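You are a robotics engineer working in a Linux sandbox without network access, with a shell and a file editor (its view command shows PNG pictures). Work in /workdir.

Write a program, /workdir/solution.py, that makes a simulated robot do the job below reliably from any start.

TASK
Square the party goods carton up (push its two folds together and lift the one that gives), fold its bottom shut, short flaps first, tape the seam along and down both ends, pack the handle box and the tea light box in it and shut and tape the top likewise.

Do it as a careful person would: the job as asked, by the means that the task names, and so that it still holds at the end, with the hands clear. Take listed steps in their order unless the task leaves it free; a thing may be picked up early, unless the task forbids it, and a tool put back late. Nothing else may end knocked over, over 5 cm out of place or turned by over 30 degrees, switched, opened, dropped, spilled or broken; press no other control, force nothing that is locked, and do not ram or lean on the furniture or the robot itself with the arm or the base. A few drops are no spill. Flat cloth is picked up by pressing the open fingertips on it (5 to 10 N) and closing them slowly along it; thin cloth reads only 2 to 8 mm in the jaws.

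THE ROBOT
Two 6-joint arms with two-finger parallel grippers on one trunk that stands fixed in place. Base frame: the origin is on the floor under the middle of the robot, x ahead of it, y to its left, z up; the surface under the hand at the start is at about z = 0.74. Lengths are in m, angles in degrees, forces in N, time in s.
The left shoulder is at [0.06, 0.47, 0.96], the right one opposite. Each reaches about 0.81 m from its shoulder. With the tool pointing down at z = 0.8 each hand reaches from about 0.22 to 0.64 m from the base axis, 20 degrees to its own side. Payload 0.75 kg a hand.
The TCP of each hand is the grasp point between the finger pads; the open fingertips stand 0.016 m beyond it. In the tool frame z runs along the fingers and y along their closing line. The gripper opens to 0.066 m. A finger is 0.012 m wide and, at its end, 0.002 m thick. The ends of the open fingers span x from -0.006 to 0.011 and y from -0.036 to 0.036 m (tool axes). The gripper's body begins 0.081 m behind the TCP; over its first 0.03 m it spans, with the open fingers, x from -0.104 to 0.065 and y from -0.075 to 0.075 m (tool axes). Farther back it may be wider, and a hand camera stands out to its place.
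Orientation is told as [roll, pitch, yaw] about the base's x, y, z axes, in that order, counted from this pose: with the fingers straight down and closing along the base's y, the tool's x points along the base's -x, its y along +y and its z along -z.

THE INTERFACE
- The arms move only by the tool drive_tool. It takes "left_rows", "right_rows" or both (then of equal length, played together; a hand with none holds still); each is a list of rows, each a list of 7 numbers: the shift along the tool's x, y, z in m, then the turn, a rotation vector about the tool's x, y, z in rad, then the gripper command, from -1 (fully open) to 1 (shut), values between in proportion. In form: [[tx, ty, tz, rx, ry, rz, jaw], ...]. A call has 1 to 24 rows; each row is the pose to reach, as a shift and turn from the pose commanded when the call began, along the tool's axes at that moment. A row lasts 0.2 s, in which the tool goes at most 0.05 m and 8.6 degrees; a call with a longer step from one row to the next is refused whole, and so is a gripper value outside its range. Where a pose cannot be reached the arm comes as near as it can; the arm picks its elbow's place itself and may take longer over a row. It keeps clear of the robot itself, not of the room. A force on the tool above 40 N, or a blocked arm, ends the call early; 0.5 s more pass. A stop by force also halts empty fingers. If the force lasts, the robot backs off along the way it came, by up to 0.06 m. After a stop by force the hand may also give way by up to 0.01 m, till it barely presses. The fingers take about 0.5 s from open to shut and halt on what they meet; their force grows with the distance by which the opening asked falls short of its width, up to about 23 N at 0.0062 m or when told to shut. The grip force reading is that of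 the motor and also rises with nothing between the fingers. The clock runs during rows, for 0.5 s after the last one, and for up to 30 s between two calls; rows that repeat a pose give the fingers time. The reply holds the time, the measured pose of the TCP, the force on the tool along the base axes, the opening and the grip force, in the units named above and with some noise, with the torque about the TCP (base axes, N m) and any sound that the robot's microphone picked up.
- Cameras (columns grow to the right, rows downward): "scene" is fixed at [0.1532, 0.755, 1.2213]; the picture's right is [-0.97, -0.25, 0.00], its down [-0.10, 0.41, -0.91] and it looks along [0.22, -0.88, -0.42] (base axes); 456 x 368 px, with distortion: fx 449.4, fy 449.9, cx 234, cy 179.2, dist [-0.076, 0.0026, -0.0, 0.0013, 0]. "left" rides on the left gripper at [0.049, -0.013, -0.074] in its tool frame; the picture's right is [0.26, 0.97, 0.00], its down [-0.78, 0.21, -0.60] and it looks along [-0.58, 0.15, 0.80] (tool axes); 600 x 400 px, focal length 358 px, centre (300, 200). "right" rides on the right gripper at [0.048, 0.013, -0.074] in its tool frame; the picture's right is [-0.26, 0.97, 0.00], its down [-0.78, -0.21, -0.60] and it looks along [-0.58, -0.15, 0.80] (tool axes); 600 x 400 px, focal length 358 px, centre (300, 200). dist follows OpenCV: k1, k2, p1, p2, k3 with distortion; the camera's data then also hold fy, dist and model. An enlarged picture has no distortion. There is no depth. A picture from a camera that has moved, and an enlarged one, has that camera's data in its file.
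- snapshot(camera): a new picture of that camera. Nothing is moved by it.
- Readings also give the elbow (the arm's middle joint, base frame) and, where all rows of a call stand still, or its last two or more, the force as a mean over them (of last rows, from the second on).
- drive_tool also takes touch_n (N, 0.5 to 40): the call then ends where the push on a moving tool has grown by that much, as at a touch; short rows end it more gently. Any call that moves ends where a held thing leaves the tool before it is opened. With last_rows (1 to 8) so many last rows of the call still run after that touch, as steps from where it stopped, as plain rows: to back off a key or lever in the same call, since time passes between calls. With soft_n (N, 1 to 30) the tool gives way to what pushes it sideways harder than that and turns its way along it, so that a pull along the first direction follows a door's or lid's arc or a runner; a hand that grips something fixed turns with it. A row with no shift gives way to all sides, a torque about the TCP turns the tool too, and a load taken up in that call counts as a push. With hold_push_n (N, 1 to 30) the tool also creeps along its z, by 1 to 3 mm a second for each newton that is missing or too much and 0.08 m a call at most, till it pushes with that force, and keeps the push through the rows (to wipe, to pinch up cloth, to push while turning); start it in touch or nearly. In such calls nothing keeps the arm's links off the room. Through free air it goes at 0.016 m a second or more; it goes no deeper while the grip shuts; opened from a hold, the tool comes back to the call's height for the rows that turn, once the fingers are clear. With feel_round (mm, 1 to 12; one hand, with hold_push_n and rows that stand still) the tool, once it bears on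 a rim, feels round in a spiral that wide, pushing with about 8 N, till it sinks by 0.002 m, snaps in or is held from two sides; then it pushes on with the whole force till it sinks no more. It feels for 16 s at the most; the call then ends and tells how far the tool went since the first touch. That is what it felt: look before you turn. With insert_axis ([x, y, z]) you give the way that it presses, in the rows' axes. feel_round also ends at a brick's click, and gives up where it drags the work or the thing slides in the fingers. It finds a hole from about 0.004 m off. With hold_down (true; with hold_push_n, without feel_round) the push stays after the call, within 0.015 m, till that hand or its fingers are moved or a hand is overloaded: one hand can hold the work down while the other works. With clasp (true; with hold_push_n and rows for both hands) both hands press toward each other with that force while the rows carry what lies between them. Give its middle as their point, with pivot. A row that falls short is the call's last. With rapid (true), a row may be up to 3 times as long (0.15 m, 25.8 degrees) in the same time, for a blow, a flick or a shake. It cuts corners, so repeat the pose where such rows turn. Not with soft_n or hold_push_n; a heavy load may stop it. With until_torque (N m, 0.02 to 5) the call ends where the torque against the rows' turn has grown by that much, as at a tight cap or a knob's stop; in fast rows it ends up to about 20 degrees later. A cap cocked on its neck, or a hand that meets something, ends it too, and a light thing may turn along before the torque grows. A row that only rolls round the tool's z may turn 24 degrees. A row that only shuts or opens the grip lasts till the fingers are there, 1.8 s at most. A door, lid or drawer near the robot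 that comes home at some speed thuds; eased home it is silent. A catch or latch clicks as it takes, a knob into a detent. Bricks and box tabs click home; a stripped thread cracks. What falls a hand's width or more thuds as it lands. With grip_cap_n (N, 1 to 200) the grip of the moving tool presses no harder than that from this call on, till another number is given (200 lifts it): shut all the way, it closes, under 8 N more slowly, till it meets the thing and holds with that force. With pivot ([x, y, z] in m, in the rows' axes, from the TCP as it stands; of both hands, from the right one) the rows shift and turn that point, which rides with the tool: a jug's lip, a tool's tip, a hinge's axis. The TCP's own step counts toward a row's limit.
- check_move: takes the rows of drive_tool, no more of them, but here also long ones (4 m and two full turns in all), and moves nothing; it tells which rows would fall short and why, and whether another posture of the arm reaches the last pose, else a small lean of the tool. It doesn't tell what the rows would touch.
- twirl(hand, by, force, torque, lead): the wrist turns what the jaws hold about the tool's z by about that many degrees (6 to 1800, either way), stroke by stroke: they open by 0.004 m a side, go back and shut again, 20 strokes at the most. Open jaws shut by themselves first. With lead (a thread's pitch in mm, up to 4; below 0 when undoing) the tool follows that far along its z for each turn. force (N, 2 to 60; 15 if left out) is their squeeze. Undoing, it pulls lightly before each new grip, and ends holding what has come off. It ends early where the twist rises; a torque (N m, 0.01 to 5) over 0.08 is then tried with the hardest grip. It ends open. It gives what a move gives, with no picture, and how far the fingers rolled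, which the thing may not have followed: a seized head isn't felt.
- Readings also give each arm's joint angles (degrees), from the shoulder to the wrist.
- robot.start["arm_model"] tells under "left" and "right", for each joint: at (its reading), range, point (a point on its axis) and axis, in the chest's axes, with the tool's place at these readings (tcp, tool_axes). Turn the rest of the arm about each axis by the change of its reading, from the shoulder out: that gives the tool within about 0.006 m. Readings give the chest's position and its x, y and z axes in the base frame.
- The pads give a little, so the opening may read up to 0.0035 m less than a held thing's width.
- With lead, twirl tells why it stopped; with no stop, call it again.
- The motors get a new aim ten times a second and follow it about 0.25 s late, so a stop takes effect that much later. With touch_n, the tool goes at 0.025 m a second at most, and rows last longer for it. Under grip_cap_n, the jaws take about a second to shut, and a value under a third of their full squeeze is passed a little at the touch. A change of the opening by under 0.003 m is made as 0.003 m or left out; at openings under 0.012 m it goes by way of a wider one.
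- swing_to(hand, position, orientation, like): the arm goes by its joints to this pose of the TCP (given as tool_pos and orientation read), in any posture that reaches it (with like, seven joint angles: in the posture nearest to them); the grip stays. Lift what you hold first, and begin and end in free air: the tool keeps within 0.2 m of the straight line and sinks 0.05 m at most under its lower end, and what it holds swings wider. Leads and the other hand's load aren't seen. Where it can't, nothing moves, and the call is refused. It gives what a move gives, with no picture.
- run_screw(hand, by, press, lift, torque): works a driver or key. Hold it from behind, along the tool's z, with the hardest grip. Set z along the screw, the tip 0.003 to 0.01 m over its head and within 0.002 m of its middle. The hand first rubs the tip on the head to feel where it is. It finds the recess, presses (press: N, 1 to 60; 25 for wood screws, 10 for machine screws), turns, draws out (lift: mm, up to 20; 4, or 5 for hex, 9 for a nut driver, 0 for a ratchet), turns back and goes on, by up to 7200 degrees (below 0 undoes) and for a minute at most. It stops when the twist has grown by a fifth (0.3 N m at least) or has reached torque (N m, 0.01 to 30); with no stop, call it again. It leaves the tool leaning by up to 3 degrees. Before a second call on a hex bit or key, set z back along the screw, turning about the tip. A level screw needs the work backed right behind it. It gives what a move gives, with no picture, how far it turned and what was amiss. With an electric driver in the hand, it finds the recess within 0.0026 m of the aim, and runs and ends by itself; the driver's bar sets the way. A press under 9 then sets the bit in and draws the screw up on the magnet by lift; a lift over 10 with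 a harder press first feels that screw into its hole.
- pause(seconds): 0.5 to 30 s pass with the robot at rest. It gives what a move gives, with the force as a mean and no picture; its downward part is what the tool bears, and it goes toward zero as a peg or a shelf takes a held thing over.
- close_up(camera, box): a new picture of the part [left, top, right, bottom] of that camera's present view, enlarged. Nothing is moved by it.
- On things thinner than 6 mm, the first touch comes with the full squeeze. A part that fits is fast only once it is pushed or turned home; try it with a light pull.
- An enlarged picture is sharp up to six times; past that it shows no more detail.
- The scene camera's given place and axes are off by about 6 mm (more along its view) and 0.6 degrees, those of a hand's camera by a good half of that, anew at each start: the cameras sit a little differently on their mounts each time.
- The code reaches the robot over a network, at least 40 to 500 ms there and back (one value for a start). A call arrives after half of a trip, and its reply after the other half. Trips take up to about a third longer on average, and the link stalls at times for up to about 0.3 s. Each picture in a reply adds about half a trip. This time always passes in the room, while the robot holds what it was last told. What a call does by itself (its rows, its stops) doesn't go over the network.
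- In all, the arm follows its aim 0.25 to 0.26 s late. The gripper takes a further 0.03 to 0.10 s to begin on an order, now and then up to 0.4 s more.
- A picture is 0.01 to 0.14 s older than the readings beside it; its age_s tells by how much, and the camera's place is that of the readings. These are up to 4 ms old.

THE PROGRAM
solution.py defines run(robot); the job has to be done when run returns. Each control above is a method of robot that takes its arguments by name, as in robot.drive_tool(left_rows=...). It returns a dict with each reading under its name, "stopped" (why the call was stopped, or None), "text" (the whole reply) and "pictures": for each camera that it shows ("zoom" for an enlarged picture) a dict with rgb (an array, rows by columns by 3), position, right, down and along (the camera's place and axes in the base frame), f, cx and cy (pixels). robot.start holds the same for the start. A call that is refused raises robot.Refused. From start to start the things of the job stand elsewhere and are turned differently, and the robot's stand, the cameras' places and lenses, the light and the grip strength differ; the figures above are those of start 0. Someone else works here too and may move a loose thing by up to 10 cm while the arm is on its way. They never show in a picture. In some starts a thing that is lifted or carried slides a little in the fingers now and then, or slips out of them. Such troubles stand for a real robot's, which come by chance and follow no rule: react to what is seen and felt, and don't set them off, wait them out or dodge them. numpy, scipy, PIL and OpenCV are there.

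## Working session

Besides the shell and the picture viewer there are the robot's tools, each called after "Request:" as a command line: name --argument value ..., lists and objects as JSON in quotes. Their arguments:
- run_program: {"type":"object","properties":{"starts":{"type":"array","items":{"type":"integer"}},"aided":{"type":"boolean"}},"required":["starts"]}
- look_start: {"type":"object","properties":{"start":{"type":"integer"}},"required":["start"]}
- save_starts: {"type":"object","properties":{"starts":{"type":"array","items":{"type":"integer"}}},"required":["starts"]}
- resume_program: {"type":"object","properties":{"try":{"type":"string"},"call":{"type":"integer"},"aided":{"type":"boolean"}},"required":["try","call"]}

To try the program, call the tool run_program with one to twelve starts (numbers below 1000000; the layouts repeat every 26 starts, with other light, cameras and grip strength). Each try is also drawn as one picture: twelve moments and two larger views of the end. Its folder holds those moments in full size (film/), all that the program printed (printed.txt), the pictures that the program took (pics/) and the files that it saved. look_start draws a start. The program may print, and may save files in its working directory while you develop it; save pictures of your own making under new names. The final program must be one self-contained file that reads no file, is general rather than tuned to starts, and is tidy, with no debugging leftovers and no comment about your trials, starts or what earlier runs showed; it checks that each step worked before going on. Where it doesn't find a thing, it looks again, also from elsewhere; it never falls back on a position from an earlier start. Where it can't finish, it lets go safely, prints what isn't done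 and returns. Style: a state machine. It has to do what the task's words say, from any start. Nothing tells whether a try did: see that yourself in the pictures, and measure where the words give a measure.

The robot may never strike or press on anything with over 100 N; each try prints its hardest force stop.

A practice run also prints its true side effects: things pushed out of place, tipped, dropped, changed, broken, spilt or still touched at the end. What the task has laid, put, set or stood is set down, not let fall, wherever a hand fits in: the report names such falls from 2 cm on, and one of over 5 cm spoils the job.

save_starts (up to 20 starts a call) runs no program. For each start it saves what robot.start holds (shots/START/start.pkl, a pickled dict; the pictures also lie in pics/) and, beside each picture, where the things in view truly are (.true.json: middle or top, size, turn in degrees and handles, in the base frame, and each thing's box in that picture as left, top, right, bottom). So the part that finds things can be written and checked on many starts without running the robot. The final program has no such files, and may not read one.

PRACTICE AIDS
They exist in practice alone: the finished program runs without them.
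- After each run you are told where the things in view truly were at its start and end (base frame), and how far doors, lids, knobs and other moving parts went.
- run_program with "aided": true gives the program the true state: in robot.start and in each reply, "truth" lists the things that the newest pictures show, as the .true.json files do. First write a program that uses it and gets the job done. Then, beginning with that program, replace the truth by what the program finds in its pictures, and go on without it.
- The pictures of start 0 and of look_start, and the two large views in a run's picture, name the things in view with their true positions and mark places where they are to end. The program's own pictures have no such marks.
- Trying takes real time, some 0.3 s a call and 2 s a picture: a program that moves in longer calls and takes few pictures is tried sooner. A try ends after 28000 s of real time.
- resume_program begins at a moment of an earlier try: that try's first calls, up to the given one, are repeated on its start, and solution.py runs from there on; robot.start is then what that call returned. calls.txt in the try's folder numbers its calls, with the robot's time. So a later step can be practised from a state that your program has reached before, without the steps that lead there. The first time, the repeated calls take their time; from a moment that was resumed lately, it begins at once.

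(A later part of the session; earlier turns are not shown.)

```bash
cd /workdir && ls && wc -l src/*.py && ls runs/126_start33/*.pkl runs/126_start47/*.pkl
```

```text
__pycache__
build.py
chroma.py
dev.py
dry.py
dry2.py
j2.py
job.py
lay.py
lib.py
looks.py
mont.py
pics
runs
shots
solution.py
src
start0
strip.py
sub.py
t.py
view
vt.py
vt1.py
vt2.py
vt3.py
   362 src/a_base.py
   537 src/b_eyes.py
   345 src/c_hands.py
   158 src/d_boxes.py
   306 src/e_gun.py
   359 src/f_job.py
   180 src/z_dev.py
    26 src/zz_exp.py
  2273 total
runs/126_start33/at_000_survey.pkl
runs/126_start33/at_003_make_room.pkl
runs/126_start33/at_023_make_room.pkl
runs/126_start33/at_048_make_room.pkl
runs/126_start33/at_052_place_blank.pkl
runs/126_start33/at_056_square_up.pkl
runs/126_start33/at_078_stand_up.pkl
runs/126_start33/at_092_check_standing.pkl
runs/126_start33/at_096_break_short_flaps.pkl
runs/126_start33/at_115_break_short_flaps.pkl
runs/126_start33/at_119_crease_short_flaps.pkl
runs/126_start33/at_129_check_short_flaps.pkl
runs/126_start33/at_133_turn_for_taping.pkl
runs/126_start33/at_148_turn_for_taping.pkl
runs/126_start33/at_167_turn_for_taping.pkl
runs/126_start33/at_171_fold_long_flaps.pkl
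runs/126_start33/at_184_recover.pkl
runs/126_start33/at_187_turn_for_taping.pkl
runs/126_start33/at_200_turn_for_taping.pkl
runs/126_start33/at_204_fold_long_flaps.pkl
runs/126_start33/at_217_take_gun.pkl
runs/126_start33/at_237_tape_far_end.pkl
runs/126_start33/at_265_tape_seam.pkl
runs/126_start33/at_290_tape_near_end.pkl
runs/126_start33/at_354_return_gun.pkl
runs/126_start33/at_362_check_gun_home.pkl
runs/126_start33/at_365_check_tape.pkl
runs/126_start33/at_373_turn_over.pkl
runs/126_start33/at_390_turn_back.pkl
runs/126_start33/at_401_turn_back.pkl
runs/126_start33/at_405_pack.pkl
runs/126_start33/at_437_check_packed.pkl
runs/126_start33/at_440_pack.pkl
runs/126_start33/at_475_check_packed.pkl
runs/126_start33/at_478_break_short_flaps.pkl
runs/126_start33/at_499_break_short_flaps.pkl
runs/126_start33/at_503_crease_short_flaps.pkl
runs/126_start33/at_513_check_short_flaps.pkl
runs/126_start33/at_517_turn_for_taping.pkl
runs/126_start33/at_528_turn_for_taping.pkl
runs/126_start33/at_547_turn_for_taping.pkl
runs/126_start33/at_551_fold_long_flaps.pkl
runs/126_start33/at_563_take_gun.pkl
runs/126_start33/at_566_recover.pkl
runs/126_start33/at_567_take_gun.pkl
runs/126_start33/at_587_tape_far_end.pkl
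runs/126_start33/at_618_recover.pkl
runs/126_start33/at_624_return_gun.pkl
runs/126_start33/at_632_check_gun_home.pkl
runs/126_start33/at_635_check_tape.pkl
runs/126_start33/at_639_turn_for_taping.pkl
runs/126_start33/at_643_fold_long_flaps.pkl
runs/126_start33/at_656_take_gun.pkl
runs/126_start33/at_679_tape_far_end.pkl
runs/126_start33/at_707_tape_seam.pkl
runs/126_start33/at_732_tape_near_end.pkl
runs/126_start33/at_793_return_gun.pkl
runs/126_start33/at_801_check_gun_home.pkl
runs/126_start33/at_804_check_tape.pkl
runs/126_start33/look_003_gun.pkl
runs/126_start33/look_007_boxes.pkl
runs/126_start33/look_011_box_below.pkl
runs/126_start33/look_014_box_below.pkl
runs/126_start33/look_027_boxes.pkl
runs/126_start33/look_032_box_below.pkl
runs/126_start33/look_035_box_below.pkl
runs/126_start33/look_052_boxes.pkl
runs/126_start33/look_056_lying.pkl
runs/126_start33/look_082_lying.pkl
runs/126_start33/look_096_stands.pkl
runs/126_start33/look_100_standing.pkl
runs/126_start33/look_119_standing.pkl
runs/126_start33/look_133_short_flaps.pkl
runs/126_start33/look_137_standing.pkl
runs/126_start33/look_152_standing.pkl
runs/126_start33/look_171_standing.pkl
runs/126_start33/look_184_standing.pkl
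runs/126_start33/look_191_standing.pkl
runs/126_start33/look_204_standing.pkl
runs/126_start33/look_217_standing.pkl
runs/126_start33/look_220_gun.pkl
runs/126_start33/look_224_gun_below.pkl
runs/126_start33/look_227_gun_below.pkl
runs/126_start33/look_240_roller.pkl
runs/126_start33/look_243_roller_ahead.pkl
runs/126_start33/look_245_roller_ahead.pkl
runs/126_start33/look_247_roller_ahead.pkl
runs/126_start33/look_249_roller_ahead.pkl
runs/126_start33/look_251_roller_ahead.pkl
runs/126_start33/look_256_roller_ahead.pkl
runs/126_start33/look_261_roller_ahead.pkl
runs/126_start33/look_263_roller_ahead.pkl
runs/126_start33/look_265_roller_ahead.pkl
runs/126_start33/look_268_roller_on_top.pkl
runs/126_start33/look_270_roller_on_top.pkl
runs/126_start33/look_272_roller_on_top.pkl
runs/126_start33/look_274_roller_on_top.pkl
runs/126_start33/look_276_roller_on_top.pkl
runs/126_start33/look_278_roller_on_top.pkl
runs/126_start33/look_280_roller_on_top.pkl
runs/126_start33/look_282_roller_on_top.pkl
runs/126_start33/look_365_gun.pkl
runs/126_start33/look_370_standing.pkl
runs/126_start33/look_373_bare_seam.pkl
runs/126_start33/look_378_standing.pkl
runs/126_start33/look_394_standing.pkl
runs/126_start33/look_405_standing.pkl
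runs/126_start33/look_409_standing.pkl
runs/126_start33/look_412_boxes.pkl
runs/126_start33/look_416_box_below.pkl
runs/126_start33/look_419_box_below.pkl
runs/126_start33/look_423_box_below.pkl
runs/126_start33/look_440_packed.pkl
runs/126_start33/look_445_standing.pkl
runs/126_start33/look_448_boxes.pkl
runs/126_start33/look_452_box_below.pkl
runs/126_start33/look_457_box_below.pkl
runs/126_start33/look_478_packed.pkl
runs/126_start33/look_483_standing.pkl
runs/126_start33/look_503_standing.pkl
runs/126_start33/look_517_short_flaps.pkl
runs/126_start33/look_521_standing.pkl
runs/126_start33/look_532_standing.pkl
runs/126_start33/look_551_standing.pkl
runs/126_start33/look_563_standing.pkl
runs/126_start33/look_566_gun.pkl
runs/126_start33/look_570_gun.pkl
runs/126_start33/look_574_gun_below.pkl
runs/126_start33/look_577_gun_below.pkl
runs/126_start33/look_590_roller.pkl
runs/126_start33/look_593_roller_ahead.pkl
runs/126_start33/look_595_roller_ahead.pkl
runs/126_start33/look_597_roller_ahead.pkl
runs/126_start33/look_599_roller_ahead.pkl
runs/126_start33/look_601_roller_ahead.pkl
runs/126_start33/look_606_roller_ahead.pkl
runs/126_start33/look_611_roller_ahead.pkl
runs/126_start33/look_616_roller_ahead.pkl
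runs/126_start33/look_618_roller_ahead.pkl
runs/126_start33/look_635_gun.pkl
runs/126_start33/look_639_standing.pkl
runs/126_start33/look_643_standing.pkl
runs/126_start33/look_656_standing.pkl
runs/126_start33/look_659_gun.pkl
runs/126_start33/look_666_gun_below.pkl
runs/126_start33/look_669_gun_below.pkl
runs/126_start33/look_682_roller.pkl
runs/126_start33/look_685_roller_ahead.pkl
runs/126_start33/look_687_roller_ahead.pkl
runs/126_start33/look_689_roller_ahead.pkl
runs/126_start33/look_691_roller_ahead.pkl
runs/126_start33/look_693_roller_ahead.pkl
runs/126_start33/look_698_roller_ahead.pkl
runs/126_start33/look_703_roller_ahead.pkl
runs/126_start33/look_705_roller_ahead.pkl
runs/126_start33/look_707_roller_ahead.pkl
runs/126_start33/look_710_roller_on_top.pkl
runs/126_start33/look_712_roller_on_top.pkl
runs/126_start33/look_714_roller_on_top.pkl
runs/126_start33/look_716_roller_on_top.pkl
runs/126_start33/look_718_roller_on_top.pkl
runs/126_start33/look_720_roller_on_top.pkl
runs/126_start33/look_722_roller_on_top.pkl
runs/126_start33/look_724_roller_on_top.pkl
runs/126_start33/look_726_roller_on_top.pkl
runs/126_start33/look_804_gun.pkl
runs/126_start33/look_809_standing.pkl
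runs/126_start33/look_812_bare_seam.pkl
runs/126_start47/at_000_survey.pkl
runs/126_start47/at_003_make_room.pkl
runs/126_start47/at_027_make_room.pkl
runs/126_start47/at_052_make_room.pkl
runs/126_start47/at_056_place_blank.pkl
runs/126_start47/at_066_place_blank.pkl
runs/126_start47/at_076_place_blank.pkl
runs/126_start47/at_080_square_up.pkl
runs/126_start47/at_096_recover.pkl
runs/126_start47/at_102_place_blank.pkl
runs/126_start47/at_106_square_up.pkl
runs/126_start47/at_122_recover.pkl
runs/126_start47/at_128_place_blank.pkl
runs/126_start47/at_132_square_up.pkl
runs/126_start47/at_148_recover.pkl
runs/126_start47/at_154_place_blank.pkl
runs/126_start47/at_158_square_up.pkl
runs/126_start47/at_174_recover.pkl
runs/126_start47/at_180_place_blank.pkl
runs/126_start47/at_184_square_up.pkl
runs/126_start47/at_200_recover.pkl
runs/126_start47/look_003_gun.pkl
runs/126_start47/look_007_boxes.pkl
runs/126_start47/look_013_box_below.pkl
runs/126_start47/look_016_box_below.pkl
runs/126_start47/look_031_boxes.pkl
runs/126_start47/look_036_box_below.pkl
runs/126_start47/look_039_box_below.pkl
runs/126_start47/look_056_boxes.pkl
runs/126_start47/look_060_lying.pkl
runs/126_start47/look_070_lying.pkl
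runs/126_start47/look_080_lying.pkl
runs/126_start47/look_106_lying.pkl
runs/126_start47/look_132_lying.pkl
runs/126_start47/look_158_lying.pkl
runs/126_start47/look_184_lying.pkl
```

```bash
cd /workdir && cat src/a_base.py
```

```text
"""Erects the party goods carton, tapes its bottom, packs the two boxes and tapes its top.

The job is a state machine (see Job): each state looks, acts, checks its result and names the
next state. Lengths are in m, angles in degrees, forces in N, all in the robot's base frame.
"""
import contextlib
import copy
import itertools
import math
from collections import Counter, namedtuple

import cv2
import numpy as np
from scipy import ndimage
from scipy.spatial.transform import Rotation

TABLE = 0.74
HANDS = ("left", "right")
SIDE = {"left": 1.0, "right": -1.0}

# The carton: outer half sizes, wall height, flap length, and the flat blank about its front wall.
HALF_LENGTH, HALF_WIDTH, WALL, FLAP, BOARD = 0.1235, 0.0885, 0.121, 0.085, 0.0035
FOLDS = {"left": 0.12, "right": -0.29}
RIM_INVERTED = TABLE + FLAP + WALL
RIM_UPRIGHT = TABLE + 2 * BOARD + WALL
RIM = {"bottom": RIM_INVERTED, "top": RIM_UPRIGHT}
TOP = {end: rim + BOARD for end, rim in RIM.items()}
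BOX_SIZES = {"handle box": (0.15, 0.055, 0.038), "tea light box": (0.125, 0.045, 0.036)}
BOX_COLOURS = {"handle box": "purple", "tea light box": "orange"}

# The tape gun as it lies, from the middle of its roll and the table: where it is gripped, and its roller.
GUN_GRIP, GUN_ROLLER = np.array([-0.118, -0.0265, 0.029]), np.array([0.105, -0.06, 0.029])
ROLLER_RADIUS, ROLLER_END, TAPE_WIDTH = 0.012, 0.027, 0.048


class Trouble(Exception):
    """A step did not work out."""


class Unseen(Trouble):
    """A thing is not in the pictures where it was looked for."""


class Dropped(Trouble):
    """What the hand held has left it."""


# ---------------------------------------------------------------------------- geometry

def vec(*values):
    return np.array(values, float)


UP = vec(0, 0, 1)


def sind(angle):
    return math.sin(math.radians(angle))


def cosd(angle):
    return math.cos(math.radians(angle))


def wrap(angle, period=360):
    return (angle + period / 2) % period - period / 2


def unit(v):
    return np.asarray(v, float) / np.linalg.norm(v)


def heading(azimuth):
    return vec(cosd(azimuth), sind(azimuth), 0)


def azimuth_of(v):
    return math.degrees(math.atan2(v[1], v[0]))


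def rot_x(angle):
    c, s = cosd(angle), sind(angle)
    return np.array([[1, 0, 0], [0, c, -s], [0, s, c]])


def rot_y(angle):
    c, s = cosd(angle), sind(angle)
    return np.array([[c, 0, s], [0, 1, 0], [-s, 0, c]])


def rot_z(angle):
    c, s = cosd(angle), sind(angle)
    return np.array([[c, -s, 0], [s, c, 0], [0, 0, 1]])


def rotvec(matrix):
    return Rotation.from_matrix(matrix).as_rotvec()


def turned(vector):
    return Rotation.from_rotvec(vector).as_matrix()


class Place(namedtuple("Place", "x y yaw")):
    """Where a thing stands on the table."""

    def point(self, along=0.0, across=0.0, z=0.0):
        return vec(self.x, self.y, 0) + rot_z(self.yaw) @ vec(along, across, z)

    def local(self, point):
        return (point - self.point()) @ rot_z(self.yaw)

    def distance(self, other):
        return math.hypot(self.x - other.x, self.y - other.y)

    def toward(self, other, share):
        return Place(*(a + (b - a) * share for a, b in zip(self, other)))

    def corners(self, length, width):
        return np.array([self.point(a * length / 2, b * width / 2)
                         for a, b in ((1, 1), (-1, 1), (-1, -1), (1, -1))])


# ---------------------------------------------------------------------------- the arms

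Pose = namedtuple("Pose", "p R jaw")
OPEN, SHUT = -1.0, 1.0
TIP = vec(0.003, 0, 0.016)
TOOL_DOWN = np.diag([-1.0, 1.0, -1.0])
SHOULDER = {"left": vec(0.06, 0.47, 0.96), "right": vec(0.06, -0.47, 0.96)}
UPPER_ARM, FOREARM, HAND = math.hypot(0.3, 0.06), 0.3, 0.1997
ELBOW_OFFSET = math.degrees(math.atan2(0.06, 0.3))
WRIST_TO_TOOL = np.array([[0, 0, 1.0], [0, 1, 0], [-1, 0, 0]])
JOINT_LOW, JOINT_HIGH = vec(-175, -104, 2, -175, -105, -175), vec(175, 70, 178, 175, 126, 175)
STIFFNESS = vec(85, 240, 350, 140, 600, 20)


def jaw_for(width):
    return float(np.clip(1 - 2 * width / 0.066, OPEN, SHUT))


def leaning(azimuth, tilt, roll=0):
    """Tool axes with the wrist leaning by tilt toward azimuth and the closing line level.

    With roll 0 the hand's camera is on the lower side, with roll 180 on the upper side.
    """
    return rot_z(azimuth + 180) @ rot_y(-tilt) @ TOOL_DOWN @ rot_z(roll)


def tip_at(point, axes, jaw):
    return Pose(point - axes @ TIP, axes, jaw)


def shifted(pose, shift):
    return pose._replace(p=pose.p + shift)


RESTING = {hand: Pose(vec(0.30, 0.30 * SIDE[hand], 1.20), leaning(100 * SIDE[hand], 18), OPEN) for hand in HANDS}


def forward(hand, q):
    """The tool's place and axes at the joint angles q."""
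    side = -SIDE[hand]
    base = rot_z(side * q[0])
    forearm = base @ rot_y(q[1] + q[2] - 90)
    wrist = SHOULDER[hand] + base @ rot_y(q[1] + ELBOW_OFFSET) @ UP * UPPER_ARM + forearm[:, 0] * FOREARM
    axes = forearm @ rot_x(side * q[3]) @ rot_y(q[4]) @ rot_x(side * q[5]) @ WRIST_TO_TOOL
    return wrist + axes[:, 2] * HAND, axes


def stretch(hand, pose):
    """How far the wrist is from the shoulder."""
    return np.linalg.norm(pose.p - pose.R[:, 2] * HAND - SHOULDER[hand])


def posture(hand, pose, margin=0.0):
    """The joint angles for a pose, with the wrist bent forward, or None where it is out of reach."""
    side, reach = -SIDE[hand], stretch(hand, pose)
    if not 0.1 < reach < UPPER_ARM + FOREARM - 1e-4:
        return None
    wrist = pose.p - pose.R[:, 2] * HAND - SHOULDER[hand]
    at_shoulder = math.acos((UPPER_ARM ** 2 + reach ** 2 - FOREARM ** 2) / (2 * UPPER_ARM * reach))
    at_elbow = math.acos((UPPER_ARM ** 2 + FOREARM ** 2 - reach ** 2) / (2 * UPPER_ARM * FOREARM))
    swing = azimuth_of(wrist)
    lift = math.degrees(math.atan2(math.hypot(*wrist[:2]), wrist[2]) - at_shoulder) - ELBOW_OFFSET
    bend = 180 - math.degrees(at_elbow) + ELBOW_OFFSET
    m = (rot_z(swing) @ rot_y(lift + bend - 90)).T @ pose.R @ WRIST_TO_TOOL.T
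    q = vec(side * swing, lift, bend, side * math.degrees(math.atan2(m[1, 0], -m[2, 0])),
            math.degrees(math.acos(np.clip(m[0, 0], -1, 1))), side * math.degrees(math.atan2(m[0, 1], m[0, 2])))
    return q if min((q - JOINT_LOW).min(), (JOINT_HIGH - q).min()) >= margin else None


def within_reach(hand, *poses):
    """Whether the arm takes all these poses with something to spare."""
    postures = [posture(hand, pose, 4) for pose in poses]
    return (all(q is not None and q[4] > 12 for q in postures)
            and all(stretch(hand, pose) < 0.596 for pose in poses)
            and all(np.abs(a - b).max() < 120 for a, b in zip(postures, postures[1:])))


def drawn_in(hand, pose):
    """The pose, brought level toward the shoulder as far as is needed to reach it."""
    toward = unit((SHOULDER[hand] - pose.p) * (1, 1, 0))
    poses = [shifted(pose, distance * toward) for distance in np.arange(0, 0.15, 0.005)]
    return next((near for near in poses if stretch(hand, near) < 0.598), poses[-1])


def viewpoint(hand, target, azimuth, distance):
    """A pose from which the hand's camera sees target between the open fingers, as nearly as asked as may be."""
    sight = unit(vec(-0.47, 0.12 * SIDE[hand], 0.88))
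    camera = vec(0.049, -0.013 * SIDE[hand], -0.074)
    for turn, nearer, tilt in itertools.product((0, -15, 15, -30, 30), (0, 0.05, 0.1),
                                                (15, 20, 25, 30, 35, 40, 45, 10, 5, 0)):
        axes = leaning((azimuth + turn) * SIDE[hand], tilt)
        pose = Pose(target - axes @ ((distance - nearer) * sight + camera), axes, OPEN)
        if pose.p[0] > 0.22 and abs(pose.p[1]) < 0.6 and pose.p[2] > 1.02 and within_reach(hand, pose):
            return pose
    return RESTING[hand]


def pushing(hand, pose, force, point=TIP):
    """The command at which the soft joints keep the hand at pose while its point exerts force."""
    q = posture(hand, pose, -10)
    if q is None:
        raise Trouble(f"the {hand} hand cannot reach where it has to push")

    def place(angles):
        p, axes = forward(hand, angles)
        return p + axes @ point

    jacobian = np.array([place(q + 0.01 * e) - place(q) for e in np.eye(6)]) / math.radians(0.01)
    return Pose(*forward(hand, q + np.degrees(jacobian @ force / STIFFNESS)), pose.jaw)


class Arms:
    """Drives the hands through poses in the base frame and keeps the latest readings."""

    def __init__(self, robot):
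        self.robot = robot
        self.readings = robot.start
        self.heard = ""
        self.command = {hand: self.pose(hand, OPEN) for hand in HANDS}

    def call(self, tool, **arguments):
        try:
            reply = getattr(self.robot, tool)(**arguments)
        except self.robot.Refused as refusal:
            raise Trouble(f"the robot refused: {refusal}") from refusal
        if "left_tool_pos" in reply:
            self.readings = reply
        self.heard += " ".join(line for line in reply["text"].splitlines() if line.startswith("heard"))
        return reply

    def listen(self):
        """The sounds since the last time of asking."""
        heard, self.heard = self.heard, ""
        return heard

    def pose(self, hand, jaw=None):
        turn = Rotation.from_euler("xyz", self.readings[hand + "_orientation"], degrees=True)
        return Pose(vec(*self.readings[hand + "_tool_pos"]), turn.as_matrix() @ TOOL_DOWN, jaw)

    def tip(self, hand):
        pose = self.pose(hand)
        return pose.p + pose.R @ TIP

    def width(self, hand):
        return self.readings[hand + "_width"]

    def force(self, hand):
        return vec(*self.readings[hand + "_wrist_force"])

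    def torque(self, hand):
        return vec(*self.readings[hand + "_ft_torque"])

    def move(self, left=None, right=None, step=0.035, turn=7.0, hold=1, **options):
        """Goes in straight lines through a pose, or a list of poses, for each hand that is given."""
        paths = {hand: path if isinstance(path, list) else [path]
                 for hand, path in zip(HANDS, (left, right)) if path is not None}
        rows = {hand: [self.command[hand]] for hand in paths}
        for index in range(max(len(path) for path in paths.values())):
            legs = {}
            for hand, path in paths.items():
                start, goal = rows[hand][-1], path[min(index, len(path) - 1)]
                legs[hand] = start, goal, rotvec(start.R.T @ goal.R)
            count = max(max(np.linalg.norm(goal.p - start.p) / step, math.degrees(np.linalg.norm(arc)) / turn)
                        for start, goal, arc in legs.values())
            count = max(1, math.ceil(count - 1e-6))
            for hand, (start, goal, arc) in legs.items():
                rows[hand] += [Pose(start.p + (goal.p - start.p) * share, start.R @ turned(arc * share), goal.jaw)
                               for share in np.arange(1, count + 1) / count]
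        rows = {hand: poses[1:] + poses[-1:] * hold for hand, poses in rows.items()}
        for hand, poses in rows.items():
            if posture(hand, poses[-1]) is None:
                raise Trouble(f"the {hand} hand cannot reach {poses[-1].p.round(3)}")
        for first in range(0, len(next(iter(rows.values()))), 24):
            self.drive({hand: poses[first:first + 24] for hand, poses in rows.items()}, options)

    def drive(self, rows, options):
        arguments = dict(options)
        for hand, poses in rows.items():
            p, axes, _ = self.command[hand]
            arguments[hand + "_rows"] = [
                [float(v) for v in (*((pose.p - p) @ axes), *rotvec(axes.T @ pose.R), pose.jaw)] for pose in poses]
        reply = self.call("drive_tool", **arguments)
        stop = reply["stopped"] or next((line for line in reply["text"].splitlines() if "out of reach" in line), None)
        for hand, poses in rows.items():
            self.command[hand] = self.pose(hand, poses[-1].jaw) if stop else poses[-1]
        if stop:
            raise (Dropped if "left the tool" in stop else Trouble)(stop.split(";")[0])

    def both(self, path_of, **options):
        self.move(**{hand: path_of(hand) for hand in HANDS}, **options)

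    def swing(self, left=None, right=None, step=0.035, turn=7.0):
        """Goes by the joints to a pose for each hand that is given."""
        goals = {hand: goal for hand, goal in zip(HANDS, (left, right)) if goal is not None}
        ends = {}
        for hand, goal in goals.items():
            start, end = posture(hand, self.command[hand], -10), posture(hand, goal)
            if start is None:
                start = np.delete(self.readings[hand + "_joint angles"], 2)
            if end is None:
                raise Trouble(f"the {hand} hand cannot reach {goal.p.round(3)}")
            ends[hand] = start, end
        for count in itertools.count(2):
            paths = {hand: [Pose(*forward(hand, start + (end - start) * share), goals[hand].jaw)
                            for share in np.linspace(0, 1, count + 1)] for hand, (start, end) in ends.items()}
            if all(np.linalg.norm(b.p - a.p) < step and math.degrees(np.linalg.norm(rotvec(a.R.T @ b.R))) < turn
                   for path in paths.values() for a, b in zip(path, path[1:])):
                break
        self.move(**{hand: path[1:] for hand, path in paths.items()}, step=step, turn=turn)

    def settle(self, axes=(1, 1, 1), tolerance=0.0015, **goals):
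        """Corrects the commands till the hands read where they should; returns the corrections."""
        for _ in range(4):
            errors = {hand: (goal.p - self.pose(hand).p) * axes for hand, goal in goals.items()}
            if all(np.abs(error).max() < tolerance for error in errors.values()):
                break
            self.move(**{hand: shifted(self.command[hand], np.clip(error, -0.012, 0.012))
                         for hand, error in errors.items()})
        return {hand: self.command[hand].p - goal.p for hand, goal in goals.items()}

    def grip(self, hand, jaw, hold=3, **options):
        self.move(**{hand: self.command[hand]._replace(jaw=jaw)}, hold=hold, **options)

    def retreat(self, hands=HANDS):
        """Lets go, draws the hands back along their fingers and lifts them clear of everything on the table."""
        for hand in hands:
            if self.width(hand) < 0.064 and self.width(hand) > 0.001:
                self.grip(hand, OPEN, grip_cap_n=200)
        for rise in (0.0, 0.1, 0.2, 0.3):
            goals = {}
            for hand in hands:
                pose = self.pose(hand, self.command[hand].jaw)
                back = shifted(pose, min(0.1, 1.08 - pose.p[2]) * UP if rise else -0.04 * pose.R[:, 2])
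                back = drawn_in(hand, back)
                if pose.p[2] < 1.05 and posture(hand, back) is not None:
                    goals[hand] = back
            if goals:
                self.move(**goals, step=0.02)
        self.swing(**{hand: RESTING[hand] for hand in hands})
```

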